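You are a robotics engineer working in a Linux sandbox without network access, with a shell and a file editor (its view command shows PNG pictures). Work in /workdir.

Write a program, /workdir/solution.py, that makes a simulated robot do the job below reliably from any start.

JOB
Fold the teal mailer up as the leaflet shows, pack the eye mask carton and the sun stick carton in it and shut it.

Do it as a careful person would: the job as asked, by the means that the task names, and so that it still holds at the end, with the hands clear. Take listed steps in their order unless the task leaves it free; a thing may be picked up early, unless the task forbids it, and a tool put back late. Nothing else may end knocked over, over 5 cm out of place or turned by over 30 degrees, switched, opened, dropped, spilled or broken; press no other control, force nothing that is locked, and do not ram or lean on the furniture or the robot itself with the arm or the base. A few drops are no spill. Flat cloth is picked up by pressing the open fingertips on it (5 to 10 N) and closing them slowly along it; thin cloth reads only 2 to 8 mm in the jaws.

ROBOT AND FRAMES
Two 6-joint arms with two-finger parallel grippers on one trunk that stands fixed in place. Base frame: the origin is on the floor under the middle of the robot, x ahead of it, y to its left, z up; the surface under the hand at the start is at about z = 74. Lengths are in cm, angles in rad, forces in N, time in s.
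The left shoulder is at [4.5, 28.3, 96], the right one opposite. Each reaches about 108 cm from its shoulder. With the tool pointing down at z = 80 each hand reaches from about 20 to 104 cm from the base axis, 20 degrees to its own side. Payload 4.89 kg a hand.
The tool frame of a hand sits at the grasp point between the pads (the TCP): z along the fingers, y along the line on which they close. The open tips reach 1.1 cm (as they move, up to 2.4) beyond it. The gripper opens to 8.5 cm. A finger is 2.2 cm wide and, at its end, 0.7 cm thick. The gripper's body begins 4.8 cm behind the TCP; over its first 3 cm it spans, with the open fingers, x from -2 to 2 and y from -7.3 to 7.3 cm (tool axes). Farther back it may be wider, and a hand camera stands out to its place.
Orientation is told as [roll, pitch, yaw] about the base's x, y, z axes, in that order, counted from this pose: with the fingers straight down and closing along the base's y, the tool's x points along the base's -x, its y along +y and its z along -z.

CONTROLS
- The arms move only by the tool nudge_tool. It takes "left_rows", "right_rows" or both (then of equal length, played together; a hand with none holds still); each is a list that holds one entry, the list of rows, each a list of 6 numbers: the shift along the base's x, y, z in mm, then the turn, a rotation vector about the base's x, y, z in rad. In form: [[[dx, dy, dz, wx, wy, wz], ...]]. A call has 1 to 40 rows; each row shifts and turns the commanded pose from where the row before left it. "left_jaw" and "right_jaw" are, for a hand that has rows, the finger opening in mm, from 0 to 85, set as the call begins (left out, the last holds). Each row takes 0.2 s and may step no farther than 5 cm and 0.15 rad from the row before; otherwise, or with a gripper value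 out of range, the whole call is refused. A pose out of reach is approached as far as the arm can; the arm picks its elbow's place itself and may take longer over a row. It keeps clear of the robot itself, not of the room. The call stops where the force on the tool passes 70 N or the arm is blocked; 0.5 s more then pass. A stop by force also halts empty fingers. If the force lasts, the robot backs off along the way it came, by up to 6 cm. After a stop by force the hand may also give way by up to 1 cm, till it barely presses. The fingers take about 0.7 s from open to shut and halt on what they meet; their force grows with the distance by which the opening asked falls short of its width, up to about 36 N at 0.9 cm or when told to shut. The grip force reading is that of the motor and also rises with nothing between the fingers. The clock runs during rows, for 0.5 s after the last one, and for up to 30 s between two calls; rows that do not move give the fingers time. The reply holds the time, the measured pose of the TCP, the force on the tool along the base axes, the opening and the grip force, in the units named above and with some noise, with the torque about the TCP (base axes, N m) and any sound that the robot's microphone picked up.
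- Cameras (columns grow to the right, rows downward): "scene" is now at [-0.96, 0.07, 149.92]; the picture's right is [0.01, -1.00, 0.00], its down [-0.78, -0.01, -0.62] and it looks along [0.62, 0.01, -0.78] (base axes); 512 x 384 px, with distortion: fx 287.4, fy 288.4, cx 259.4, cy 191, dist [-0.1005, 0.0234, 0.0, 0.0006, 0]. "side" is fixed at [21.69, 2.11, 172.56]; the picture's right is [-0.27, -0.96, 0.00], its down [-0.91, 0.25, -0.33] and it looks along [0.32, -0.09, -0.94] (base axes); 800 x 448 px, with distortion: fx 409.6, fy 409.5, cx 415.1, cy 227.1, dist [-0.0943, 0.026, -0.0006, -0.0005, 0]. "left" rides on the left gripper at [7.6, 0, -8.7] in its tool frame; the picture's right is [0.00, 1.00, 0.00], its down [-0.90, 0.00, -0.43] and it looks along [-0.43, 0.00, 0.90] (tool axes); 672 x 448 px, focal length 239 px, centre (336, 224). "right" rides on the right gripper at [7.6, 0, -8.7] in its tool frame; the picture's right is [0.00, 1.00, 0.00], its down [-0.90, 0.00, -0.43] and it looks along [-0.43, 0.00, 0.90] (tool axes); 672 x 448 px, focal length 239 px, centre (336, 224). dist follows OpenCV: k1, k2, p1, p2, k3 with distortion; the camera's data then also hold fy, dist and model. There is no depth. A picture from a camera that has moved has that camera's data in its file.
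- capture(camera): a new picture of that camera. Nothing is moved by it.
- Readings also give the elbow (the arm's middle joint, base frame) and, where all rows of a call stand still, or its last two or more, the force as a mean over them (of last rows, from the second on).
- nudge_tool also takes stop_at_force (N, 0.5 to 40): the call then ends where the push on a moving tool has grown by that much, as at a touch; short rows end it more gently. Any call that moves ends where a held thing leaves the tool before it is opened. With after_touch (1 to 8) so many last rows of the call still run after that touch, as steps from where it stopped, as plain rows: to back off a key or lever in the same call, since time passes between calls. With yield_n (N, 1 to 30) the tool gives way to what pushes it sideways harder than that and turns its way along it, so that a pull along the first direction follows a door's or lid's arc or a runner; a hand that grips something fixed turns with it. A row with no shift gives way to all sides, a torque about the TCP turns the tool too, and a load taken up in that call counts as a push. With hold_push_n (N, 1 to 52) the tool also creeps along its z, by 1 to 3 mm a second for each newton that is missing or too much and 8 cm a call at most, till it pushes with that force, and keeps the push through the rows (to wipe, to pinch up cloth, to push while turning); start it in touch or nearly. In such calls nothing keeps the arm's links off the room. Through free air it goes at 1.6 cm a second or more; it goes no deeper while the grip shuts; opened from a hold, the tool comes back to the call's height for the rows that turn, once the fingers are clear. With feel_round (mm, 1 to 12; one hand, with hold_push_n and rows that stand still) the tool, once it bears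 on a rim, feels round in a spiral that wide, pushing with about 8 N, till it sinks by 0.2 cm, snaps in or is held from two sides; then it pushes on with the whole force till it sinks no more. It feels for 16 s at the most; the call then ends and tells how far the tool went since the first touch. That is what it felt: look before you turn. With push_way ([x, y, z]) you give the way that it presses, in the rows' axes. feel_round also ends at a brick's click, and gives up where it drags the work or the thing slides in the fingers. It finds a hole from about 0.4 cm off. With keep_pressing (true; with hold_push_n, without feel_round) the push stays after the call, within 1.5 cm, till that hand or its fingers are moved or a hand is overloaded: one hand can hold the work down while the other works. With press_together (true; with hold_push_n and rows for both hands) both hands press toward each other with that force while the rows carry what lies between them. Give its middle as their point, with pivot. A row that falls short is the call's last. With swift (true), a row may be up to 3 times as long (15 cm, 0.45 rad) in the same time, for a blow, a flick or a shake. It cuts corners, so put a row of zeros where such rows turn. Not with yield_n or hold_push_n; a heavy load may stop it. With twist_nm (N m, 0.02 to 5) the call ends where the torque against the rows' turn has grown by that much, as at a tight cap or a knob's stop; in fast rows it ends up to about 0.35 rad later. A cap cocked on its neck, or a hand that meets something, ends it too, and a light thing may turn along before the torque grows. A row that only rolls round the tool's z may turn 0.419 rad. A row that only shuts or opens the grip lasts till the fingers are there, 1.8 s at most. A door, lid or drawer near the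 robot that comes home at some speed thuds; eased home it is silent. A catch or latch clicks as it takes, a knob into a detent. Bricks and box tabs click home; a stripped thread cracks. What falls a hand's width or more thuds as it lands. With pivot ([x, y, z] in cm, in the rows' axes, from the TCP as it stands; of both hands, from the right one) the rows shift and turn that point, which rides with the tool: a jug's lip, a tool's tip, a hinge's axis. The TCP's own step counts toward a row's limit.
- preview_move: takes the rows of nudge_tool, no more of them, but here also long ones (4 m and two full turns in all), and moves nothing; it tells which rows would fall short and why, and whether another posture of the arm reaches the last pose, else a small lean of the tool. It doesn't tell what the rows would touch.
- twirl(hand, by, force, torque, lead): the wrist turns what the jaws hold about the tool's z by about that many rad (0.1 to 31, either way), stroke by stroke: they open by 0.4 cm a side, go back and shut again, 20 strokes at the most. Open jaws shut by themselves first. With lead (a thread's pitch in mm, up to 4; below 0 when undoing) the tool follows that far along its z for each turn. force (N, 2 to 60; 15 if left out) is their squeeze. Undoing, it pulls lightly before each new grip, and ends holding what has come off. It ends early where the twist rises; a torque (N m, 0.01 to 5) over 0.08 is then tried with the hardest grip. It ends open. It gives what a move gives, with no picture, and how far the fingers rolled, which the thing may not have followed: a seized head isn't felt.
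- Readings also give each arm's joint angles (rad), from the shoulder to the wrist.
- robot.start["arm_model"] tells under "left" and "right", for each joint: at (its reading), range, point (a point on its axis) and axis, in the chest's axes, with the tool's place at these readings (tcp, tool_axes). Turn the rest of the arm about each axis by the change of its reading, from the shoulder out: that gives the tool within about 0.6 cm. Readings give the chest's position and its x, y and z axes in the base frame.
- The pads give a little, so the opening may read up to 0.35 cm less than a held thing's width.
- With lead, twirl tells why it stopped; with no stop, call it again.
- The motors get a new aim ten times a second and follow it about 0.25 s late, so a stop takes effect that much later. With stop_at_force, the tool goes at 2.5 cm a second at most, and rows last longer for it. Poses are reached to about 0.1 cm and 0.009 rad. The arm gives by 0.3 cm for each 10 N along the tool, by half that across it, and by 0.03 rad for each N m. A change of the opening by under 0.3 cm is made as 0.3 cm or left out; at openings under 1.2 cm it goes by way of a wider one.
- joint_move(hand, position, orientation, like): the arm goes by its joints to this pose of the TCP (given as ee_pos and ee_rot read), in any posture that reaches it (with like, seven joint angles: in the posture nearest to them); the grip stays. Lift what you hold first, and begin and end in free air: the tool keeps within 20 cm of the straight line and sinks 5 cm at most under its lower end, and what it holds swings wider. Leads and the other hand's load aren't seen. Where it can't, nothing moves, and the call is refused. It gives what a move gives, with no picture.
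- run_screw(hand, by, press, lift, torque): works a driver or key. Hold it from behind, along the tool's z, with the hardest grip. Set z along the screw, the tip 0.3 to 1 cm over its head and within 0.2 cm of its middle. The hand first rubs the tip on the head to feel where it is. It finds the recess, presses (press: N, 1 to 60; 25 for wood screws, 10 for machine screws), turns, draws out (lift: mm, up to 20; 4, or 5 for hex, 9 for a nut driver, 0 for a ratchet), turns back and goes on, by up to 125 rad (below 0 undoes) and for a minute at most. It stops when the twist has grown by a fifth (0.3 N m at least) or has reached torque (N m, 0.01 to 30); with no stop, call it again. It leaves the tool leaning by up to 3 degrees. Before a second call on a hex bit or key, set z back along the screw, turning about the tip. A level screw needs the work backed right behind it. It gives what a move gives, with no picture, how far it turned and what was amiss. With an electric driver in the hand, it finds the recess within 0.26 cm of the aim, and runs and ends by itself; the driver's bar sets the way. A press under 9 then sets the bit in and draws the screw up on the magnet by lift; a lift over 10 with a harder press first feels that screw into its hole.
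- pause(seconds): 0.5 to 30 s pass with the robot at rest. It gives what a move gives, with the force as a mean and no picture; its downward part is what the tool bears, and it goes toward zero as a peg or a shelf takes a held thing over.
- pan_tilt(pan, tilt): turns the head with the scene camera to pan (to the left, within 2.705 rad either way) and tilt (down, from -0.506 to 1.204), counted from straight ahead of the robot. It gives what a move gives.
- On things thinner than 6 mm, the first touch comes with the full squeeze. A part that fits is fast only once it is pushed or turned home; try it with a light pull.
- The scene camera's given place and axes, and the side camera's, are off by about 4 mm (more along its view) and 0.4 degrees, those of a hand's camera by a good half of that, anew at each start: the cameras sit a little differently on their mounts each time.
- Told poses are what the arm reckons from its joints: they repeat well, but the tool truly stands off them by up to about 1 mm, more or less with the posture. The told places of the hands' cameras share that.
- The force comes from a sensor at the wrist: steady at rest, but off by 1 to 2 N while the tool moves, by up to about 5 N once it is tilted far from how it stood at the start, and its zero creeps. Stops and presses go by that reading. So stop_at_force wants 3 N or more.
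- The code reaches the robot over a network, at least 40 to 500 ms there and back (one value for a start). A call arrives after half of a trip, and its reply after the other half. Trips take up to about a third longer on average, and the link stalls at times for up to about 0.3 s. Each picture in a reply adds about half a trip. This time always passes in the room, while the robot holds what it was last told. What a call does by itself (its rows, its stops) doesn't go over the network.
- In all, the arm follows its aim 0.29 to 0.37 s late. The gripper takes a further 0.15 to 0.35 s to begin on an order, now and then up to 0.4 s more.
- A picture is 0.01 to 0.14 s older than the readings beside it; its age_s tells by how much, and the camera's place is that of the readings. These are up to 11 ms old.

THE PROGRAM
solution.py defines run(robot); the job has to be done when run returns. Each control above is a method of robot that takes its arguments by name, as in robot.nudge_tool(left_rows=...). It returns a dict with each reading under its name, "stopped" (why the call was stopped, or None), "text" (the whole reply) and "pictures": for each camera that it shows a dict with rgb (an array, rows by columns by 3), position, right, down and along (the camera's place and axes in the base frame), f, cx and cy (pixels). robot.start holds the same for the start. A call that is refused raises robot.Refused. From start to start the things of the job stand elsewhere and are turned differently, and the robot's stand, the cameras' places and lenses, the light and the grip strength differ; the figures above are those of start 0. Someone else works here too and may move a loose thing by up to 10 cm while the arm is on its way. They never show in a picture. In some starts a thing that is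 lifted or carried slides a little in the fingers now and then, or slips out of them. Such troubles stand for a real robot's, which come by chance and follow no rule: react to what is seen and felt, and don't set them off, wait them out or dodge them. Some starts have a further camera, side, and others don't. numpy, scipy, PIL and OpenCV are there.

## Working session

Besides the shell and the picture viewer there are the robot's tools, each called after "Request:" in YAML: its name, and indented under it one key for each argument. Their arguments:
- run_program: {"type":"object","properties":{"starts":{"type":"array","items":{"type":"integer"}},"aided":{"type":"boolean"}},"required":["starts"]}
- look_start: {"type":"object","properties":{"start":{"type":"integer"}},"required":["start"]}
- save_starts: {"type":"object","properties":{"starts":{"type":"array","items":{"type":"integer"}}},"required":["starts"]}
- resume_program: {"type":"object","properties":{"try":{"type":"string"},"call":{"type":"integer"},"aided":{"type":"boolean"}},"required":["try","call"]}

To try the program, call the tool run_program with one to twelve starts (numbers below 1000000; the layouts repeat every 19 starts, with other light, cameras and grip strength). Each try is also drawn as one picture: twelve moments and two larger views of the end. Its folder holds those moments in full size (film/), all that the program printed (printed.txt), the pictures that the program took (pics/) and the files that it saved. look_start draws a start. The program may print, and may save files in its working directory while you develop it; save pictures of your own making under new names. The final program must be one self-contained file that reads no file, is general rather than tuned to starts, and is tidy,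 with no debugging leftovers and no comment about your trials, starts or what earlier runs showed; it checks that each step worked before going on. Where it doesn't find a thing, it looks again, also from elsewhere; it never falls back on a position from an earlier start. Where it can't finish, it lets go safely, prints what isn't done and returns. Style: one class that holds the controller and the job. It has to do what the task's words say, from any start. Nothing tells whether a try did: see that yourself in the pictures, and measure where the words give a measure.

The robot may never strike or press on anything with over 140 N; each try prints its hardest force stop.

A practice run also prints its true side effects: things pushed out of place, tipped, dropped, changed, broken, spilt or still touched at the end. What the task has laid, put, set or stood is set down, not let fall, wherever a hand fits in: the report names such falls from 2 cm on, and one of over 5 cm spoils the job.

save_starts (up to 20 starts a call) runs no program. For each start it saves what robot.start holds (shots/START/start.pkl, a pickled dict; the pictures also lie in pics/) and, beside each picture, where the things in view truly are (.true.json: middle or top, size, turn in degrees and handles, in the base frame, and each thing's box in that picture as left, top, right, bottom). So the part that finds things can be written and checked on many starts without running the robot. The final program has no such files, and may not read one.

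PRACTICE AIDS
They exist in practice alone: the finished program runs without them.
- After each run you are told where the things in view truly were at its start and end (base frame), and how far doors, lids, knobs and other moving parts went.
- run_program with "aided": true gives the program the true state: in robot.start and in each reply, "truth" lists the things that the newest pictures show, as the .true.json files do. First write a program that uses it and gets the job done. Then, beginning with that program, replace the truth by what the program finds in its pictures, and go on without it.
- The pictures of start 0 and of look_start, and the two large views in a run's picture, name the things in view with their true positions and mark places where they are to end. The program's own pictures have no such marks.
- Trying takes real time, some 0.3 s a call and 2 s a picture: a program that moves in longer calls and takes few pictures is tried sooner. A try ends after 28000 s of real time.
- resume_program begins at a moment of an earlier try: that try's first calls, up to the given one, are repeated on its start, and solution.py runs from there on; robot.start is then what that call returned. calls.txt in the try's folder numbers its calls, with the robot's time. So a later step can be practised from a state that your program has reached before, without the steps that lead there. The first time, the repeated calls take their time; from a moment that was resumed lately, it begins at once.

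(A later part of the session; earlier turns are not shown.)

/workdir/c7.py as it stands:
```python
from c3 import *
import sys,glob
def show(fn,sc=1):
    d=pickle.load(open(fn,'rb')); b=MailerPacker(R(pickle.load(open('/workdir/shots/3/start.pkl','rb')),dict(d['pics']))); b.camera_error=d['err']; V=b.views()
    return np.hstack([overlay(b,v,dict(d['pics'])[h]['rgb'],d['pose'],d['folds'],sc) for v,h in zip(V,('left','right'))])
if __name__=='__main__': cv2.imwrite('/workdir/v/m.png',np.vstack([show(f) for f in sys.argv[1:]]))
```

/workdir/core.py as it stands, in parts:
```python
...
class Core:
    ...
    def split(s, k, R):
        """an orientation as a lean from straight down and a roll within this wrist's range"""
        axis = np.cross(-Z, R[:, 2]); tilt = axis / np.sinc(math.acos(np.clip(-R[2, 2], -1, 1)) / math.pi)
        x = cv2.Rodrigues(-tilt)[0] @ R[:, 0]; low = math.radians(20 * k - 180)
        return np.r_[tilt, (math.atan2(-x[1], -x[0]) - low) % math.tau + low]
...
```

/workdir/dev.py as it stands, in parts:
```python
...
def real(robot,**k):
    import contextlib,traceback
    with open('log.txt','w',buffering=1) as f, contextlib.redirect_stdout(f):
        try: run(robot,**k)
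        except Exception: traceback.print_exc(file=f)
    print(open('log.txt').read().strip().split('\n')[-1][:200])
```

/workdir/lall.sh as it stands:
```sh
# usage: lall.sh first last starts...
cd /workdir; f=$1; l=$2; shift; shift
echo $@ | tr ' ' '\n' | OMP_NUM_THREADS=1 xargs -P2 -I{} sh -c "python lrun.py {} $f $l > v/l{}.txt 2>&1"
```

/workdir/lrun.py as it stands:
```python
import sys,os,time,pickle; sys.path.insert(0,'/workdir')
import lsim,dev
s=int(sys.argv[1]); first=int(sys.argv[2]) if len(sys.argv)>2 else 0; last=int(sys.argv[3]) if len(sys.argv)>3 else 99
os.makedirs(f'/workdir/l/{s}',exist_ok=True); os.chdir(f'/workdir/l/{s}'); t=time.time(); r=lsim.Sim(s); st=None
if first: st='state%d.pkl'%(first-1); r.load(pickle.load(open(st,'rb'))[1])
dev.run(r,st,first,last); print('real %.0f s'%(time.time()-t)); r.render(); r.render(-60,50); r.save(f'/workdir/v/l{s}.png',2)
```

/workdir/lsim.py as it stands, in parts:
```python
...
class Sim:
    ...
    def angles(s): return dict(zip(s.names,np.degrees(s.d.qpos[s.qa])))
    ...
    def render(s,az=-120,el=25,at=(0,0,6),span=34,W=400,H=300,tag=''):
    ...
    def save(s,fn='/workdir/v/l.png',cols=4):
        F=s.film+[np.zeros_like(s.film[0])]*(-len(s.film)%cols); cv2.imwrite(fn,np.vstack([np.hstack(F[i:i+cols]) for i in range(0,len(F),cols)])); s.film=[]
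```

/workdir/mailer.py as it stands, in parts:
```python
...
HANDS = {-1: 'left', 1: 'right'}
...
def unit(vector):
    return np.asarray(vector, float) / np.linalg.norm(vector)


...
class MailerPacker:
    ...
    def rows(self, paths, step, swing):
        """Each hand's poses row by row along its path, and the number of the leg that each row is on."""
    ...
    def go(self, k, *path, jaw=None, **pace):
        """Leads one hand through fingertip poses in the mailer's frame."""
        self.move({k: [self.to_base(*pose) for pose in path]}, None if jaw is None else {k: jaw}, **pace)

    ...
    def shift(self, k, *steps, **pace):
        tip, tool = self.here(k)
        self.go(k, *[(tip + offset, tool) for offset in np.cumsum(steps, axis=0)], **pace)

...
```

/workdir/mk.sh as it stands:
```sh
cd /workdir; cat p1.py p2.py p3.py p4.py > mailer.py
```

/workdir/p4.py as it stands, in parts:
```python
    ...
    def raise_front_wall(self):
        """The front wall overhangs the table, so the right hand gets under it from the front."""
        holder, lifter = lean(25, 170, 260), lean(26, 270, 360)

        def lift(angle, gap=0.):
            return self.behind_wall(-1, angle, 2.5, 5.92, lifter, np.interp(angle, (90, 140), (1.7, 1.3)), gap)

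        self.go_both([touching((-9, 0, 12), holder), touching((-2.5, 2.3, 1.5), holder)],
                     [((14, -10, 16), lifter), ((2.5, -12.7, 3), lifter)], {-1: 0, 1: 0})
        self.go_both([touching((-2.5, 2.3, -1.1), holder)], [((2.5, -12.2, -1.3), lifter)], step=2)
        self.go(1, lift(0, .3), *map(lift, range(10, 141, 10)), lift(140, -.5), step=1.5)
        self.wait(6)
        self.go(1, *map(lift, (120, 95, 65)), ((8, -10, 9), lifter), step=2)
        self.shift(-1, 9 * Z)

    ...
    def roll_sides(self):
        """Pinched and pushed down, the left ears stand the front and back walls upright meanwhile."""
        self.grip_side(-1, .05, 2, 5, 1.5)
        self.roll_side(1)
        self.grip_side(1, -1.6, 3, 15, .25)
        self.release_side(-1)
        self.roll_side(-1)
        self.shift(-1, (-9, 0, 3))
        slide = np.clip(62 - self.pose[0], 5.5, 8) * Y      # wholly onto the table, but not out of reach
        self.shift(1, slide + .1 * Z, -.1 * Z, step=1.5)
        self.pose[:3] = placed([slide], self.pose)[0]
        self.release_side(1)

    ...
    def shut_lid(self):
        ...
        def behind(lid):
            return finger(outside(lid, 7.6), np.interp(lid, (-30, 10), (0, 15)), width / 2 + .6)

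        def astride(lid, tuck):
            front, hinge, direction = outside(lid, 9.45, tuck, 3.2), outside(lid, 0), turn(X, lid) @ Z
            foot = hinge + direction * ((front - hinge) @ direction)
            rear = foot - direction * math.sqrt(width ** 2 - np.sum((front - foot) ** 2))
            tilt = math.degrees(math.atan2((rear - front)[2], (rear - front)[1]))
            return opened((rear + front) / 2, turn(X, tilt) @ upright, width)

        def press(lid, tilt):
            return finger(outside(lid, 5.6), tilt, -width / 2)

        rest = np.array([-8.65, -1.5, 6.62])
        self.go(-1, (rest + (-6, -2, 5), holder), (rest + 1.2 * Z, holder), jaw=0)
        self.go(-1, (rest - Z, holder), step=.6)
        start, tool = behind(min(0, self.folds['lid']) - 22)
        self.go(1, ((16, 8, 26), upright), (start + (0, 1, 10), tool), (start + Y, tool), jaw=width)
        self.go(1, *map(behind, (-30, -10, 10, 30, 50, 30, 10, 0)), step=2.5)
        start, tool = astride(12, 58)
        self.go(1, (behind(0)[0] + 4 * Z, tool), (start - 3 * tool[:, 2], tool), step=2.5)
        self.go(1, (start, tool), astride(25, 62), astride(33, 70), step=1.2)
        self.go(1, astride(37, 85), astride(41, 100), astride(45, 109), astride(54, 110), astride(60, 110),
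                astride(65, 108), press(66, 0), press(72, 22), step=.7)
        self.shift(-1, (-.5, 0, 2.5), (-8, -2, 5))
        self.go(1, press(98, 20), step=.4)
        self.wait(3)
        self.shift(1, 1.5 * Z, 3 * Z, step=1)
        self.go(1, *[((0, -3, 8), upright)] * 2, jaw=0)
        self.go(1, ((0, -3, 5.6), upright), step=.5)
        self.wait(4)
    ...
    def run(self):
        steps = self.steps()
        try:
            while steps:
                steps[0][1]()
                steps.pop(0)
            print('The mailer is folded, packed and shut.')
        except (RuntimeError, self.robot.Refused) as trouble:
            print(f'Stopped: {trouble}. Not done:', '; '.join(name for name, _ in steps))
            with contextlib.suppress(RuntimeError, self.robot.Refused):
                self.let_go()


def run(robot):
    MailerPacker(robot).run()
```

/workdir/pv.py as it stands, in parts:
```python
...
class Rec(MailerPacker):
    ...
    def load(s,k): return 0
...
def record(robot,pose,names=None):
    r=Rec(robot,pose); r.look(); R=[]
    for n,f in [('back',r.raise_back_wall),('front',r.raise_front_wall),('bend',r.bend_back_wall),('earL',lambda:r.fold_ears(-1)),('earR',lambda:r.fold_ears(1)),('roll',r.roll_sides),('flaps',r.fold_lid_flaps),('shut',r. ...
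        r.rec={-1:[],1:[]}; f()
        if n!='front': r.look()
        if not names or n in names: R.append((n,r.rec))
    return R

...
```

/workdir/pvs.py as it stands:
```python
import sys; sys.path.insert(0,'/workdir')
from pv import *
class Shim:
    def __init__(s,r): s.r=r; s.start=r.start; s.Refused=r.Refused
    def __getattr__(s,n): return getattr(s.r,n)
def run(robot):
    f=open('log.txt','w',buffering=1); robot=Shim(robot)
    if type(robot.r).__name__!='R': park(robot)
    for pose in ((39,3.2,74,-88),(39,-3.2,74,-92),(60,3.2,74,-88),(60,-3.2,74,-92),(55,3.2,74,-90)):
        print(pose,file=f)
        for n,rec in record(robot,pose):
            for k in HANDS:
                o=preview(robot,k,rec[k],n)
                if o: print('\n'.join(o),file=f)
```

```bash
cd /workdir && cat > c8.py <<'E'
from pv import *; from kin import Arm; import pickle
st=pickle.load(open('/workdir/shots/3/start.pkl','rb'))
class R: start=st
def margins(pose,names,lim=4):
  for n,rec in record(R,pose,names):
    for k in HANDS:
        a=Arm(st['arm_model'][HANDS[k]]); q=a.q0; b=MailerPacker(R); out=[]
        for lab,(p,Rm) in rec[k]:
            P,_=b.rows({k:[(p,Rm)]},8,.3); b.aim[k]=(p,Rm)
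            for x in P[k][1:]:
                pull=np.r_[unit(x[0][:2]-(6,-42*k)),0]*6*(np.linalg.norm(x[0][:2]-(6,-42*k))>55); q,ok=a.ik(x[0]-pull,x[1],q)
            _,_,pts,ax=a.fk(q); d=pts[3]+pull-pts[1]; d-=ax[1]*(d@ax[1]); m=81.7-np.linalg.norm(d)
            if m<lim: out.append('%s:%.1f(t%.0f)'%(lab.split(':')[1],m,math.degrees(math.acos(-Rm[2,2]))))
        if out: print(pose,n,HANDS[k],' '.join(out))
if __name__=='__main__':
    for pose in ((60,3.2,74,-88),(60,-3.2,74,-92),(55,3.2,74,-90)): margins(pose,None)
E
python c8.py; python -c "
import pickle,numpy as np
m=pickle.load(open('shots/3/start.pkl','rb'))['arm_model']['right'];P=np.array(m['point']);a=np.array(m['axis'][1]);f=lambda d:np.linalg.norm(d-a*(d@a));print(f(P[3]-P[1]),f(P[4]-P[3]))"
```

```text
(60, 3.2, 74, -88) back right 692.1:2.8(t50) 694.0:3.3(t50) 270.0:3.2(t50)
(60, 3.2, 74, -88) bend right 726.1:3.7(t50)
(60, 3.2, 74, -88) flaps left 840.2:3.5(t62)
(60, 3.2, 74, -88) flaps right 840.2:0.2(t62) 841.0:2.2(t62)
(60, 3.2, 74, -88) shut right 950.1:1.1(t0) 950.2:3.7(t0) 951.2:3.9(t15) 951.6:3.9(t15) 953.0:-5.4(t36) 953.1:-3.6(t36) 954.0:-1.5(t36)
(60, -3.2, 74, -92) flaps left 840.2:0.2(t62) 841.0:2.2(t62)
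(60, -3.2, 74, -92) flaps right 840.2:3.5(t62)
(60, -3.2, 74, -92) shut right 953.0:-3.5(t36) 953.1:0.1(t36) 954.0:2.3(t36)
(55, 3.2, 74, -90) shut right 953.0:-3.7(t36) 953.1:-0.2(t36) 954.0:1.9(t36)
42.498679455274925 39.19710547356569
```

```bash
cd /workdir && for s in 16 0 9 11 15 12 13 8 17 18 4 5 1 2 6 7 10; do [ -f v/l$s.txt ] && echo "$s: $(grep "##\|Stop\|folded\|real" v/l$s.txt | grep -v "|  | $" | sed 's/l.bknuck~table:[0-9.]*//; s/Lw~l.box:[0-9.]*//; s/ [FB]=[0-9]*//g; s/The mailer is folded, //' | grep -v "| *| $"| cut -c1-200 | tr '\n' ' ')"; done; pkill -f lall.sh; pkill xargs; pkill -f lrun.py
python - <<'E'
s=open('p4.py').read()
s=s.replace("((2.5, -12.2, -1.3), lifter)","((2.5, -11.7, -1.3), lifter)")
s=s.replace("""        slide = np.clip(62 - self.pose[0], 5.5, 8) * Y      # wholly onto the table, but not out of reach
""","""        slide = self.pose[1] * X + np.clip(62 - self.pose[0], 5.2, 8) * Y       # wholly onto the table, within reach
""")
s=s.replace("""        self.go(1, *map(behind, (-30, -10, 10, 30, 50, 30, 10, 0)), step=2.5)
        start, tool = astride(12, 58)
        self.go(1, (behind(0)[0] + 4 * Z, tool), (start - 3 * tool[:, 2], tool), step=2.5)
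        self.go(1, (start, tool), astride(25, 62), astride(33, 70), step=1.2)
""","""        self.go(1, *map(behind, (-30, -10, 10, 30, 45, 58, 45, 30, 12)), step=2.5)
        self.shift(1, (0, -.5, 4.5), step=2.5)
        start, tool = astride(26, 62)
        self.go(1, (start + (0, 2, 2.5), tool), step=2.5)
        self.go(1, (start + (0, 1.2, .4), tool), (start, tool), astride(33, 70), step=1)
""")
s=s.replace("(start + (0, 1, 10), tool), (start + Y, tool), jaw=width)","(start + (0, 1, 9), tool), (start + Y, tool), jaw=width)")
open('p4.py','w').write(s)
E
sh mk.sh; python c8.py; cat > c9.py <<'E'
import sys,os,pickle; sys.path.insert(0,'/workdir')
import lsim,dev,numpy as np
s=int(sys.argv[1]); first=int(sys.argv[2]); r=lsim.Sim(s); os.chdir(f'/workdir/l/{s}'); st='state%d.pkl'%(first-1); r.load(pickle.load(open(st,'rb'))[1]); dev.Dev.quiet=True
nudge=r.nudge_tool
def f(**k):
    x=nudge(**k); A=r.angles(); print('   ',' '.join('%s=%.0f'%(n,A[n]) for n in sys.argv[3].split(',')),r.d.body('base').xpos[:2].round(3)*100,' '.join('%s:%.1f'%(k.replace('left_','l.').replace('right_','r.'),v) for k,v in r.touch.items())); r.touch={}
    if len(sys.argv)>4: r.render(*eval(sys.argv[4]),W=300,H=240)
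    return x
r.nudge_tool=f; dev.run(r,st,first,first+1)
if len(sys.argv)>4: r.save(cols=5)
E
python c9.py 16 9 lid,tuck | cut -c1-200
```

```text
16: packed and shut. real 131 s 
0: ##  |  | !right bar 0.63 ##  |  | !right joint2 0.09 packed and shut. real 134 s 
9: 
11: 
15: packed and shut. real 20 s 
12: packed and shut. real 27 s 
13: packed and shut. real 21 s 
8: packed and shut. real 28 s 
17: packed and shut. real 21 s 
18: packed and shut. real 25 s 
4: packed and shut. real 21 s 
5: packed and shut. real 20 s 
1: packed and shut. real 23 s 
2: packed and shut. real 21 s 
6: packed and shut. real 25 s 
7: packed and shut. real 20 s 
10: packed and shut. real 19 s 
(60, 3.2, 74, -88) back right 692.1:2.8(t50) 694.0:3.3(t50) 270.0:3.2(t50)
(60, 3.2, 74, -88) bend right 726.1:3.7(t50)
(60, 3.2, 74, -88) flaps left 840.2:3.4(t62)
(60, 3.2, 74, -88) flaps right 840.2:0.9(t62) 841.0:2.9(t62)
(60, 3.2, 74, -88) shut right 950.1:3.2(t0)
(60, -3.2, 74, -92) flaps left 840.2:0.9(t62) 841.0:3.0(t62)
(60, -3.2, 74, -92) flaps right 840.2:3.4(t62)
(60, -3.2, 74, -92) shut right 950.1:3.8(t0)
    lid=-29 tuck=54 [60.4 -1.5] 
    lid=-29 tuck=54 [60.4 -1.5] Lt~l.apad:7.4 Lt~l.bpad:4.2
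    lid=-26 tuck=55 [60.4 -1.5] Lt~l.apad:7.0 Lt~l.bpad:4.3 r.acoupler~tuck:0.1
    lid=25 tuck=54 [60.4 -1.5] r.acoupler~tuck:0.3 Lt~l.apad:6.9 Lt~l.bpad:4.2 r.aknuck~tuck:0.5 lid~r.aknuck:1.9 lid~r.apad:2.2
    lid=24 tuck=54 [60.4 -1.5] Lt~l.apad:6.9 Lt~l.bpad:4.2
    lid=24 tuck=54 [60.4 -1.5] Lt~l.apad:6.9 Lt~l.bpad:4.2
    lid=36 tuck=61 [60.4 -1.5] Lt~l.apad:6.9 Lt~l.bpad:4.2 r.apad~tuck:0.6
    lid=75 tuck=96 [60.4 -1.5] r.apad~tuck:2.1 Lt~l.apad:6.9 Lt~l.bpad:4.3 lid~r.bpad:2.2
    lid=75 tuck=96 [60.4 -1.5] lid~r.bpad:2.0 Lt~l.apad:2.8 Lt~l.bpad:0.4
    lid=95 tuck=84 [60.4 -1.5] lid~r.bpad:9.5
    lid=95 tuck=84 [60.4 -1.5] lid~r.bpad:9.5
    lid=95 tuck=84 [60.4 -1.5] 
    lid=95 tuck=84 [60.4 -1.5] lid~r.bpad:2.5
    lid=95 tuck=84 [60.4 -1.5] lid~r.bpad:2.5
    lid=95 tuck=84 [60.4 -1.5] 
[19 t407] locate 1 mis 0.00 (60.3 -1.5 73.99 -93.1) err -0.11 -0.08 0.0 lid=91/95 tuck=88/84
[19 t407] == 9 shut the lid Fmax 22 19
##  F=85 tuck=84 lid=95 B=88 |  | 
The mailer is folded, packed and shut.
```

```bash
cd /workdir && cat > solution.py <<'E'
import sys; sys.path.insert(0,'/workdir')
import dev
def run(robot): dev.real(robot)
E
cp solution.py devsol.py; timeout 300 python lrun.py 9 > v/l9.txt 2>&1; grep "##\|Stop\|folded\|real\|Error" v/l9.txt | grep -v "|  | $"
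```

```text
##  F=86 B=86 | l.bknuck~table:36.2 | 
##  F=85 tuck=55 lid=-28 B=85 | Lw~l.box:3.2 | 
The mailer is folded, packed and shut.
real 125 s
```

Request:
run_program:
  starts: [19,22,28,31,27,32,35,36,24,34]
  aided: true

```text
start 19: the program ran to its end; ended at 309 s after 150 calls; force stops 0; side effects: none; picture: runs/034_start19/film.png
truly, at the start (base frame, cm): teal mailer middle [68.3, 2.4, 74.1], turned 125.0 degrees; eye mask carton middle [48.5, 26.8, 74.9], turned -162.0 degrees; teal mailer inside top [68.0, 2.2, 74.3], turned 125.0 degrees; sun stick carton middle [52.6, -31.4, 74.9], turned -165.0 degrees; pink rugby ball middle [72.5, 37.0, 79.6], turned 93.0 degrees; teal mailer left lid wing middle [61.6, -15.0, 74.1], turned to 0.0 degrees (shut 90.0, open 0.0); teal mailer left back ear middle [68.5, -11.1, 74.1], turned to 0.0 degrees (shut 90.0, open 0.0); teal mailer right front ear middle [68.2, 16.0, 74.1], turned to -0.0 degrees (shut 90.0, open 0.0); teal mailer left inner wall middle [79.2, -12.9, 74.1], turned to -0.0 degrees (shut 90.0, open 0.0); teal mailer right inner wall middle [57.5, 17.8, 74.1], turned to -0.0 degrees (shut 90.0, open 0.0); teal mailer left wall top middle [77.3, -10.3, 74.1], turned to -0.0 degrees (shut 90.0, open 0.0); teal mailer right wall top middle [59.3, 15.2, 74.1], turned to -0.0 degrees (shut 90.0, open 0.0); teal mailer left outer wall middle [75.4, -7.6, 74.1], turned to -0.0 degrees (shut 90.0, open 0.0); teal mailer tuck flap middle [49.7, -10.8, 74.1], turned to -0.0 degrees (shut 90.0, open 0.0); teal mailer right outer wall middle [61.2, 12.5, 74.1], turned to -0.0 degrees (shut 90.0, open 0.0); teal mailer lid middle [55.6, -6.5, 74.1], turned to -0.0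 degrees (shut 90.0, open 0.0)
truly, at the end (base frame, cm): teal mailer middle [40.2, -0.9, 74.1], turned -84.0 degrees; eye mask carton middle [48.7, 32.4, 74.9], turned 180.0 degrees; teal mailer inside top [40.6, -0.8, 74.3], turned -84.0 degrees; sun stick carton middle [52.6, -31.4, 74.9], turned -165.0 degrees; teal mailer tuck flap middle [47.6, -0.1, 91.9], turned to 0.9 degrees (shut 90.0, open 0.0); teal mailer left lid wing middle [45.5, 10.1, 84.7], turned to 0.0 degrees (shut 90.0, open 0.0); teal mailer right lid wing middle [47.8, -10.5, 84.7], turned to 0.0 degrees (shut 90.0, open 0.0); teal mailer lid middle [46.6, -0.2, 84.7], turned to 0.9 degrees (shut 90.0, open 0.0); teal mailer left front ear middle [35.9, 8.3, 77.2], turned to 74.5 degrees (shut 90.0, open 0.0); teal mailer left back ear middle [42.4, 8.7, 77.2], turned to 83.1 degrees (shut 90.0, open 0.0); teal mailer right front ear middle [38.0, -10.3, 77.2], turned to 87.2 degrees (shut 90.0, open 0.0); teal mailer right back ear middle [44.4, -9.7, 77.2], turned to 84.1 degrees (shut 90.0, open 0.0); teal mailer front wall middle [34.9, -1.5, 77.0], turned to 81.2 degrees (shut 90.0, open 0.0); teal mailer back wall middle [45.5, -0.3, 77.1], turned to 81.0 degrees (shut 90.0, open 0.0); teal mailer left outer wall middle [38.8, 11.3, 74.2], turned to 0.3 degrees (shut 90.0, open 0.0); teal mailer left wall top middle [38.5, 14.6, 74.2], turned to -0.7 degrees (shut 90.0, open 0.0)
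truly, parts that move: teal mailer left lid wing turns from 90 (shut) to 0 (open) degrees: 0 at the start, 0 to 0 on the way, 0 at the end; teal mailer left back ear turns from 90 (shut) to 0 (open) degrees: 0 at the start, -9.1 to 147 on the way, 83.1 at the end; teal mailer right front ear turns from 90 (shut) to 0 (open) degrees: -0 at the start, -7.4 to 150.8 on the way, 87.2 at the end; teal mailer left inner wall turns from 90 (shut) to 0 (open) degrees: -0 at the start, -0.3 to 0.9 on the way, 0.7 at the end; teal mailer right inner wall turns from 90 (shut) to 0 (open) degrees: -0 at the start, -0 to 0.3 on the way, 0.3 at the end; teal mailer left wall top turns from 90 (shut) to 0 (open) degrees: -0 at the start, -0.8 to 0.1 on the way, -0.7 at the end; teal mailer right wall top turns from 90 (shut) to 0 (open) degrees: -0 at the start, -0 to 0.3 on the way, 0.3 at the end; teal mailer left outer wall turns from 90 (shut) to 0 (open) degrees: -0 at the start, -0.1 to 0.3 on the way, 0.3 at the end
Stopped: the right wall did not click home. Not done: roll the side walls in; fold the wings and the tuck flap; pack the eye mask carton; pack the sun stick carton; shut the lid

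start 22: the program ran to its end; ended at 410 s after 196 calls; force stops 0; side effects: none; picture: runs/034_start22/film.png
truly, at the start (base frame, cm): teal mailer middle [53.3, -21.0, 74.1], turned -67.0 degrees; eye mask carton middle [51.3, 33.3, 74.9], turned -8.0 degrees; teal mailer inside top [53.7, -20.8, 74.3], turned -67.0 degrees; sun stick carton middle [45.8, -44.2, 74.9], turned 111.0 degrees; teal mailer left back ear middle [56.1, -7.8, 74.1], turned to 0.0 degrees (shut 90.0, open 0.0); teal mailer left lid wing middle [63.6, -5.4, 74.1], turned to 0.0 degrees (shut 90.0, open 0.0); teal mailer left inner wall middle [46.0, -3.7, 74.1], turned to -0.0 degrees (shut 90.0, open 0.0); teal mailer right inner wall middle [60.6, -38.3, 74.1], turned to -0.0 degrees (shut 90.0, open 0.0); teal mailer left wall top middle [47.3, -6.6, 74.1], turned to -0.0 degrees (shut 90.0, open 0.0); teal mailer left outer wall middle [48.5, -9.7, 74.1], turned to -0.0 degrees (shut 90.0, open 0.0); teal mailer right wall top middle [59.3, -35.4, 74.1], turned to -0.0 degrees (shut 90.0, open 0.0); teal mailer right outer wall middle [58.1, -32.3, 74.1], turned to -0.0 degrees (shut 90.0, open 0.0); teal mailer right front ear middle [50.5, -34.2, 74.1], turned to -0.0 degrees (shut 90.0, open 0.0); teal mailer right back ear middle [64.7, -28.3, 74.1], turned to 0.0 degrees (shut 90.0, open 0.0); teal mailer lid middle [67.6, -15.0, 74.1], turned to -0.0 degrees (shut 90.0, open 0.0); teal mailer back wall middle [60.5, -17.9, 74.1], turned to -0.0 degrees (shut 90.0, open 0.0)
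truly, at the end (base frame, cm): teal mailer middle [48.2, 0.0, 74.1], turned -89.0 degrees; eye mask carton middle [51.3, 33.3, 74.9], turned -8.0 degrees; teal mailer inside top [48.6, 0.0, 74.3], turned -89.0 degrees; sun stick carton middle [46.7, -51.7, 74.9], turned 111.0 degrees; teal mailer left lid wing middle [53.5, 8.0, 85.2], turned to 96.8 degrees (shut 90.0, open 0.0); teal mailer right lid wing middle [53.8, -7.9, 85.2], turned to 96.7 degrees (shut 90.0, open 0.0); teal mailer tuck flap middle [56.9, 0.1, 90.8], turned to 48.6 degrees (shut 90.0, open 0.0); pink rugby ball middle [72.5, 32.0, 79.6], turned 93.0 degrees; teal mailer right wall top middle [48.3, -9.0, 80.1], turned to 84.3 degrees (shut 90.0, open 0.0); teal mailer left wall top middle [48.1, 9.0, 80.1], turned to 83.8 degrees (shut 90.0, open 0.0); teal mailer lid middle [55.5, 0.1, 84.2], turned to -28.1 degrees (shut 90.0, open 0.0); teal mailer right back ear middle [51.2, -9.0, 77.0], turned to 89.4 degrees (shut 90.0, open 0.0); teal mailer left back ear middle [50.9, 9.1, 77.0], turned to 89.4 degrees (shut 90.0, open 0.0); teal mailer right outer wall middle [48.3, -9.3, 77.1], turned to 89.5 degrees (shut 90.0, open 0.0); teal mailer left outer wall middle [48.0, 9.4, 77.1], turned to 89.5 degrees (shut 90.0, open 0.0); teal mailer right inner wall middle [48.3, -8.6, 77.3], turned to 95.0 degrees (shut 90.0, open 0.0)
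truly, parts that move: teal mailer left back ear turns from 90 (shut) to 0 (open) degrees: 0 at the start, -8.6 to 147.2 on the way, 89.4 at the end; teal mailer left lid wing turns from 90 (shut) to 0 (open) degrees: 0 at the start, 0 to 163.8 on the way, 96.8 at the end; teal mailer left inner wall turns from 90 (shut) to 0 (open) degrees: -0 at the start, -0.4 to 107.9 on the way, 95.5 at the end; teal mailer right inner wall turns from 90 (shut) to 0 (open) degrees: -0 at the start, -0 to 110 on the way, 95 at the end; teal mailer left wall top turns from 90 (shut) to 0 (open) degrees: -0 at the start, -0.9 to 99.1 on the way, 83.8 at the end; teal mailer left outer wall turns from 90 (shut) to 0 (open) degrees: -0 at the start, -0.1 to 90.4 on the way, 89.5 at the end; teal mailer right wall top turns from 90 (shut) to 0 (open) degrees: -0 at the start, -0 to 90.3 on the way, 84.3 at the end; teal mailer right outer wall turns from 90 (shut) to 0 (open) degrees: -0 at the start, -0 to 90.4 on the way, 89.5 at the end
Stopped: the eye mask carton could not be gripped. Not done: pack the eye mask carton; pack the sun stick carton; shut the lid

start 28: the program ran to its end; ended at 299 s after 129 calls; force stops 0; side effects: none; picture: runs/034_start28/film.png
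truly, at the start (base frame, cm): teal mailer middle [72.7, -9.8, 74.1], turned -108.0 degrees; eye mask carton middle [73.1, 42.1, 74.9], turned 43.0 degrees; teal mailer inside top [73.0, -9.9, 74.3], turned -108.0 degrees; sun stick carton middle [81.5, -34.3, 74.9], turned 25.0 degrees; teal mailer right front ear middle [61.9, -18.0, 74.1], turned to -0.0 degrees (shut 90.0, open 0.0); teal mailer right inner wall middle [66.9, -27.7, 74.1], turned to -0.0 degrees (shut 90.0, open 0.0); teal mailer right wall top middle [67.9, -24.7, 74.1], turned to -0.0 degrees (shut 90.0, open 0.0); teal mailer right outer wall middle [68.9, -21.5, 74.1], turned to -0.0 degrees (shut 90.0, open 0.0); teal mailer front wall middle [65.2, -7.4, 74.1], turned to 0.0 degrees (shut 90.0, open 0.0); teal mailer left front ear middle [68.7, 3.1, 74.1], turned to -0.0 degrees (shut 90.0, open 0.0); teal mailer right back ear middle [76.6, -22.8, 74.1], turned to 0.0 degrees (shut 90.0, open 0.0); teal mailer left inner wall middle [78.4, 8.1, 74.1], turned to -0.0 degrees (shut 90.0, open 0.0); teal mailer left wall top middle [77.4, 5.0, 74.1], turned to -0.0 degrees (shut 90.0, open 0.0); teal mailer left outer wall middle [76.4, 1.9, 74.1], turned to -0.0 degrees (shut 90.0, open 0.0); teal mailer back wall middle [80.2, -12.2, 74.1], turned to -0.0 degrees (shut 90.0, open 0.0); teal mailer right lid wing middle [84.3, -24.4, 74.1], turned to 0.0 degrees (shut 90.0, open 0.0)
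truly, at the end (base frame, cm): teal mailer middle [59.4, -2.4, 74.1], turned -89.0 degrees; eye mask carton middle [73.1, 42.1, 74.9], turned 43.0 degrees; teal mailer inside top [59.8, -2.4, 74.3], turned -89.0 degrees; sun stick carton middle [81.5, -34.3, 74.9], turned 25.0 degrees; teal mailer tuck flap middle [66.8, -2.3, 91.9], turned to 0.9 degrees (shut 90.0, open 0.0); teal mailer left lid wing middle [65.7, 8.0, 84.7], turned to 0.0 degrees (shut 90.0, open 0.0); teal mailer right lid wing middle [66.0, -12.6, 84.7], turned to 0.0 degrees (shut 90.0, open 0.0); teal mailer lid middle [65.8, -2.3, 84.7], turned to 1.0 degrees (shut 90.0, open 0.0); teal mailer right inner wall middle [59.6, -16.1, 78.9], turned to 72.1 degrees (shut 90.0, open 0.0); teal mailer left front ear middle [56.0, 6.7, 77.3], turned to 86.7 degrees (shut 90.0, open 0.0); teal mailer left back ear middle [62.5, 6.8, 77.2], turned to 84.6 degrees (shut 90.0, open 0.0); teal mailer right front ear middle [56.3, -11.6, 77.3], turned to 85.3 degrees (shut 90.0, open 0.0); teal mailer right back ear middle [62.8, -11.6, 77.2], turned to 83.1 degrees (shut 90.0, open 0.0); teal mailer front wall middle [54.0, -2.5, 77.0], turned to 80.9 degrees (shut 90.0, open 0.0); teal mailer back wall middle [64.7, -2.3, 77.1], turned to 81.1 degrees (shut 90.0, open 0.0); teal mailer right wall top middle [59.6, -17.5, 76.3], turned to 34.4 degrees (shut 90.0, open 0.0)
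truly, parts that move: teal mailer right front ear turns from 90 (shut) to 0 (open) degrees: -0 at the start, -6.1 to 148.1 on the way, 85.3 at the end; teal mailer right inner wall turns from 90 (shut) to 0 (open) degrees: -0 at the start, -0 to 126.1 on the way, 72.1 at the end; teal mailer right wall top turns from 90 (shut) to 0 (open) degrees: -0 at the start, -0 to 64 on the way, 34.4 at the end; teal mailer right outer wall turns from 90 (shut) to 0 (open) degrees: -0 at the start, -0.4 to 90.7 on the way, 18.5 at the end; teal mailer front wall turns from 90 (shut) to 0 (open) degrees: 0 at the start, 0 to 137.7 on the way, 80.9 at the end; teal mailer left front ear turns from 90 (shut) to 0 (open) degrees: -0 at the start, -6.1 to 150 on the way, 86.7 at the end; teal mailer right back ear turns from 90 (shut) to 0 (open) degrees: 0 at the start, -8.8 to 145.5 on the way, 83.1 at the end; teal mailer left inner wall turns from 90 (shut) to 0 (open) degrees: -0 at the start, -0.3 to 1 on the way, 0.7 at the end
Stopped: the right wall did not click home. Not done: roll the side walls in; fold the wings and the tuck flap; pack the eye mask carton; pack the sun stick carton; shut the lid

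start 31: the program ran to its end; ended at 567 s after 239 calls; force stops 0; side effects: none; picture: runs/034_start31/film.png
truly, at the start (base frame, cm): teal mailer middle [71.8, -4.5, 74.1], turned 169.0 degrees; eye mask carton middle [63.0, 34.2, 74.9], turned 137.0 degrees; teal mailer inside top [71.7, -4.9, 74.3], turned 169.0 degrees; sun stick carton middle [81.1, -37.5, 74.9], turned -47.0 degrees; teal mailer right lid wing middle [58.8, -17.9, 74.1], turned to 0.0 degrees (shut 90.0, open 0.0); teal mailer right back ear middle [59.5, -10.0, 74.1], turned to 0.0 degrees (shut 90.0, open 0.0); teal mailer right front ear middle [62.3, 5.1, 74.1], turned to -0.0 degrees (shut 90.0, open 0.0); teal mailer tuck flap middle [67.6, -27.0, 74.1], turned to -0.0 degrees (shut 90.0, open 0.0); teal mailer lid middle [68.9, -19.8, 74.1], turned to -0.0 degrees (shut 90.0, open 0.0); teal mailer right wall top middle [56.5, -1.6, 74.1], turned to -0.0 degrees (shut 90.0, open 0.0); teal mailer right inner wall middle [53.4, -1.0, 74.1], turned to -0.0 degrees (shut 90.0, open 0.0); teal mailer right outer wall middle [59.7, -2.2, 74.1], turned to -0.0 degrees (shut 90.0, open 0.0); teal mailer back wall middle [70.4, -12.2, 74.1], turned to -0.0 degrees (shut 90.0, open 0.0); teal mailer front wall middle [73.3, 3.2, 74.1], turned to 0.0 degrees (shut 90.0, open 0.0); teal mailer left lid wing middle [79.1, -21.7, 74.1], turned to 0.0 degrees (shut 90.0, open 0.0); pink rugby ball middle [87.5, 37.0, 79.6], turned 93.0 degrees
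truly, at the end (base frame, cm): teal mailer middle [65.3, -0.8, 74.1], turned -89.0 degrees; eye mask carton middle [64.8, -0.4, 75.2], turned 91.0 degrees; teal mailer inside top [65.7, -0.7, 74.3], turned -89.0 degrees; sun stick carton middle [65.3, -0.9, 77.0], turned -89.0 degrees; teal mailer right lid wing middle [65.1, -8.6, 81.1], turned to 98.6 degrees (shut 90.0, open 0.0); teal mailer left lid wing middle [64.8, 7.2, 81.1], turned to 97.2 degrees (shut 90.0, open 0.0); teal mailer right wall top middle [65.5, -9.8, 80.1], turned to 82.0 degrees (shut 90.0, open 0.0); teal mailer left wall top middle [65.1, 8.3, 80.0], turned to 94.2 degrees (shut 90.0, open 0.0); teal mailer tuck flap middle [59.8, -0.9, 85.2], turned to 44.2 degrees (shut 90.0, open 0.0); teal mailer lid middle [66.2, -0.7, 82.8], turned to 53.1 degrees (shut 90.0, open 0.0); teal mailer right outer wall middle [65.5, -10.1, 77.1], turned to 89.6 degrees (shut 90.0, open 0.0); teal mailer right inner wall middle [65.5, -9.4, 77.3], turned to 97.2 degrees (shut 90.0, open 0.0); teal mailer left outer wall middle [65.1, 8.6, 77.1], turned to 89.6 degrees (shut 90.0, open 0.0); teal mailer right back ear middle [68.2, -9.7, 76.9], turned to 89.4 degrees (shut 90.0, open 0.0); teal mailer left inner wall middle [65.1, 7.9, 77.1], turned to 85.1 degrees (shut 90.0, open 0.0); teal mailer left back ear middle [67.8, 8.3, 76.9], turned to 89.4 degrees (shut 90.0, open 0.0)
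truly, parts that move: teal mailer right lid wing turns from 90 (shut) to 0 (open) degrees: 0 at the start, 0 to 166.9 on the way, 98.6 at the end; teal mailer right back ear turns from 90 (shut) to 0 (open) degrees: 0 at the start, -8.3 to 144.9 on the way, 89.4 at the end; teal mailer right front ear turns from 90 (shut) to 0 (open) degrees: -0 at the start, -5.4 to 147.2 on the way, 89.4 at the end; teal mailer tuck flap turns from 90 (shut) to 0 (open) degrees: -0 at the start, -0 to 62.7 on the way, 44.2 at the end; teal mailer lid turns from 90 (shut) to 0 (open) degrees: -0 at the start, -34.3 to 87 on the way, 53.1 at the end; teal mailer right wall top turns from 90 (shut) to 0 (open) degrees: -0 at the start, -0 to 91.6 on the way, 82 at the end; teal mailer right inner wall turns from 90 (shut) to 0 (open) degrees: -0 at the start, -0 to 109.7 on the way, 97.2 at the end; teal mailer right outer wall turns from 90 (shut) to 0 (open) degrees: -0 at the start, -0 to 90.3 on the way, 89.6 at the end
Stopped: the fold does not look as it should. Not done: shut the lid

start 27: the program ran to its end; ended at 626 s after 260 calls; force stops 0; side effects: none; picture: runs/034_start27/film.png
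truly, at the start (base frame, cm): teal mailer middle [63.5, -6.2, 74.1], turned 164.0 degrees; eye mask carton middle [52.2, 21.9, 74.9], turned -156.0 degrees; teal mailer inside top [63.4, -6.6, 74.3], turned 164.0 degrees; sun stick carton middle [75.3, -36.8, 74.9], turned -71.0 degrees; teal mailer tuck flap middle [57.1, -28.2, 74.1], turned to -0.0 degrees (shut 90.0, open 0.0); teal mailer left lid wing middle [69.1, -24.0, 74.1], turned to 0.0 degrees (shut 90.0, open 0.0); teal mailer lid middle [59.2, -21.1, 74.1], turned to -0.0 degrees (shut 90.0, open 0.0); teal mailer right front ear middle [55.0, 4.3, 74.1], turned to -0.0 degrees (shut 90.0, open 0.0); teal mailer left back ear middle [72.0, -16.7, 74.1], turned to 0.0 degrees (shut 90.0, open 0.0); teal mailer back wall middle [61.3, -13.8, 74.1], turned to -0.0 degrees (shut 90.0, open 0.0); teal mailer right lid wing middle [49.2, -18.2, 74.1], turned to 0.0 degrees (shut 90.0, open 0.0); teal mailer right wall top middle [48.5, -1.9, 74.1], turned to -0.0 degrees (shut 90.0, open 0.0); teal mailer right inner wall middle [45.5, -1.0, 74.1], turned to -0.0 degrees (shut 90.0, open 0.0); teal mailer right outer wall middle [51.7, -2.8, 74.1], turned to -0.0 degrees (shut 90.0, open 0.0); teal mailer front wall middle [65.7, 1.3, 74.1], turned to 0.0 degrees (shut 90.0, open 0.0); teal mailer right back ear middle [50.7, -10.5, 74.1], turned to 0.0 degrees (shut 90.0, open 0.0)
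truly, at the end (base frame, cm): teal mailer middle [55.7, -0.9, 74.1], turned -89.0 degrees; eye mask carton middle [55.0, -0.9, 75.2], turned 92.0 degrees; teal mailer inside top [56.1, -0.9, 74.3], turned -89.0 degrees; sun stick carton middle [55.3, -1.6, 77.0], turned -88.0 degrees; teal mailer right lid wing middle [55.5, -8.9, 81.1], turned to 97.3 degrees (shut 90.0, open 0.0); teal mailer left lid wing middle [55.2, 6.9, 81.1], turned to 98.6 degrees (shut 90.0, open 0.0); teal mailer right wall top middle [55.8, -9.9, 80.1], turned to 87.8 degrees (shut 90.0, open 0.0); teal mailer left wall top middle [55.5, 8.1, 80.0], turned to 94.8 degrees (shut 90.0, open 0.0); teal mailer tuck flap middle [50.2, -1.0, 85.2], turned to 42.2 degrees (shut 90.0, open 0.0); teal mailer lid middle [56.6, -0.9, 82.8], turned to 53.4 degrees (shut 90.0, open 0.0); teal mailer right outer wall middle [55.8, -10.3, 77.1], turned to 89.5 degrees (shut 90.0, open 0.0); teal mailer right inner wall middle [55.8, -9.6, 77.2], turned to 91.5 degrees (shut 90.0, open 0.0); teal mailer left outer wall middle [55.5, 8.4, 77.1], turned to 89.6 degrees (shut 90.0, open 0.0); teal mailer right back ear middle [58.5, -9.9, 76.9], turned to 89.4 degrees (shut 90.0, open 0.0); teal mailer left back ear middle [58.2, 8.1, 76.9], turned to 89.4 degrees (shut 90.0, open 0.0); teal mailer left inner wall middle [55.5, 7.7, 77.1], turned to 84.5 degrees (shut 90.0, open 0.0)
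truly, parts that move: teal mailer tuck flap turns from 90 (shut) to 0 (open) degrees: -0 at the start, -0 to 60.3 on the way, 42.2 at the end; teal mailer left lid wing turns from 90 (shut) to 0 (open) degrees: 0 at the start, 0 to 166.7 on the way, 98.6 at the end; teal mailer lid turns from 90 (shut) to 0 (open) degrees: -0 at the start, -35.3 to 87.7 on the way, 53.4 at the end; teal mailer right front ear turns from 90 (shut) to 0 (open) degrees: -0 at the start, -7.8 to 147.7 on the way, 89.4 at the end; teal mailer left back ear turns from 90 (shut) to 0 (open) degrees: 0 at the start, -7.5 to 147 on the way, 89.4 at the end; teal mailer back wall turns from 90 (shut) to 0 (open) degrees: -0 at the start, -0.1 to 139.8 on the way, 91.2 at the end; teal mailer right lid wing turns from 90 (shut) to 0 (open) degrees: 0 at the start, 0 to 164.4 on the way, 97.3 at the end; teal mailer right wall top turns from 90 (shut) to 0 (open) degrees: -0 at the start, -0 to 99.1 on the way, 87.8 at the end
Stopped: the fold does not look as it should. Not done: shut the lid

start 32: the program ran to its end; ended at 86 s after 70 calls; force stops 0; side effects: none; picture: runs/034_start32/film.png
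truly, at the start (base frame, cm): teal mailer middle [51.2, -19.4, 74.1], turned -92.0 degrees; eye mask carton middle [49.0, 17.3, 74.9], turned -15.0 degrees; teal mailer inside top [51.6, -19.4, 74.3], turned -92.0 degrees; sun stick carton middle [57.0, -57.5, 74.9], turned -48.0 degrees; pink rugby ball middle [72.5, 27.0, 79.6], turned 93.0 degrees; teal mailer left inner wall middle [51.7, -0.6, 74.1], turned to -0.0 degrees (shut 90.0, open 0.0); teal mailer left back ear middle [59.2, -8.5, 74.1], turned to 0.0 degrees (shut 90.0, open 0.0); teal mailer left wall top middle [51.6, -3.8, 74.1], turned to -0.0 degrees (shut 90.0, open 0.0); teal mailer left lid wing middle [67.0, -9.5, 74.1], turned to 0.0 degrees (shut 90.0, open 0.0); teal mailer left outer wall middle [51.5, -7.1, 74.1], turned to -0.0 degrees (shut 90.0, open 0.0); teal mailer right inner wall middle [50.7, -38.2, 74.1], turned to -0.0 degrees (shut 90.0, open 0.0); teal mailer right wall top middle [50.8, -35.0, 74.1], turned to -0.0 degrees (shut 90.0, open 0.0); teal mailer left front ear middle [43.8, -8.1, 74.1], turned to -0.0 degrees (shut 90.0, open 0.0); teal mailer right front ear middle [43.2, -30.3, 74.1], turned to -0.0 degrees (shut 90.0, open 0.0); teal mailer right outer wall middle [50.9, -31.7, 74.1], turned to -0.0 degrees (shut 90.0, open 0.0); teal mailer lid middle [66.7, -19.8, 74.1], turned to -0.0 degrees (shut 90.0, open 0.0)
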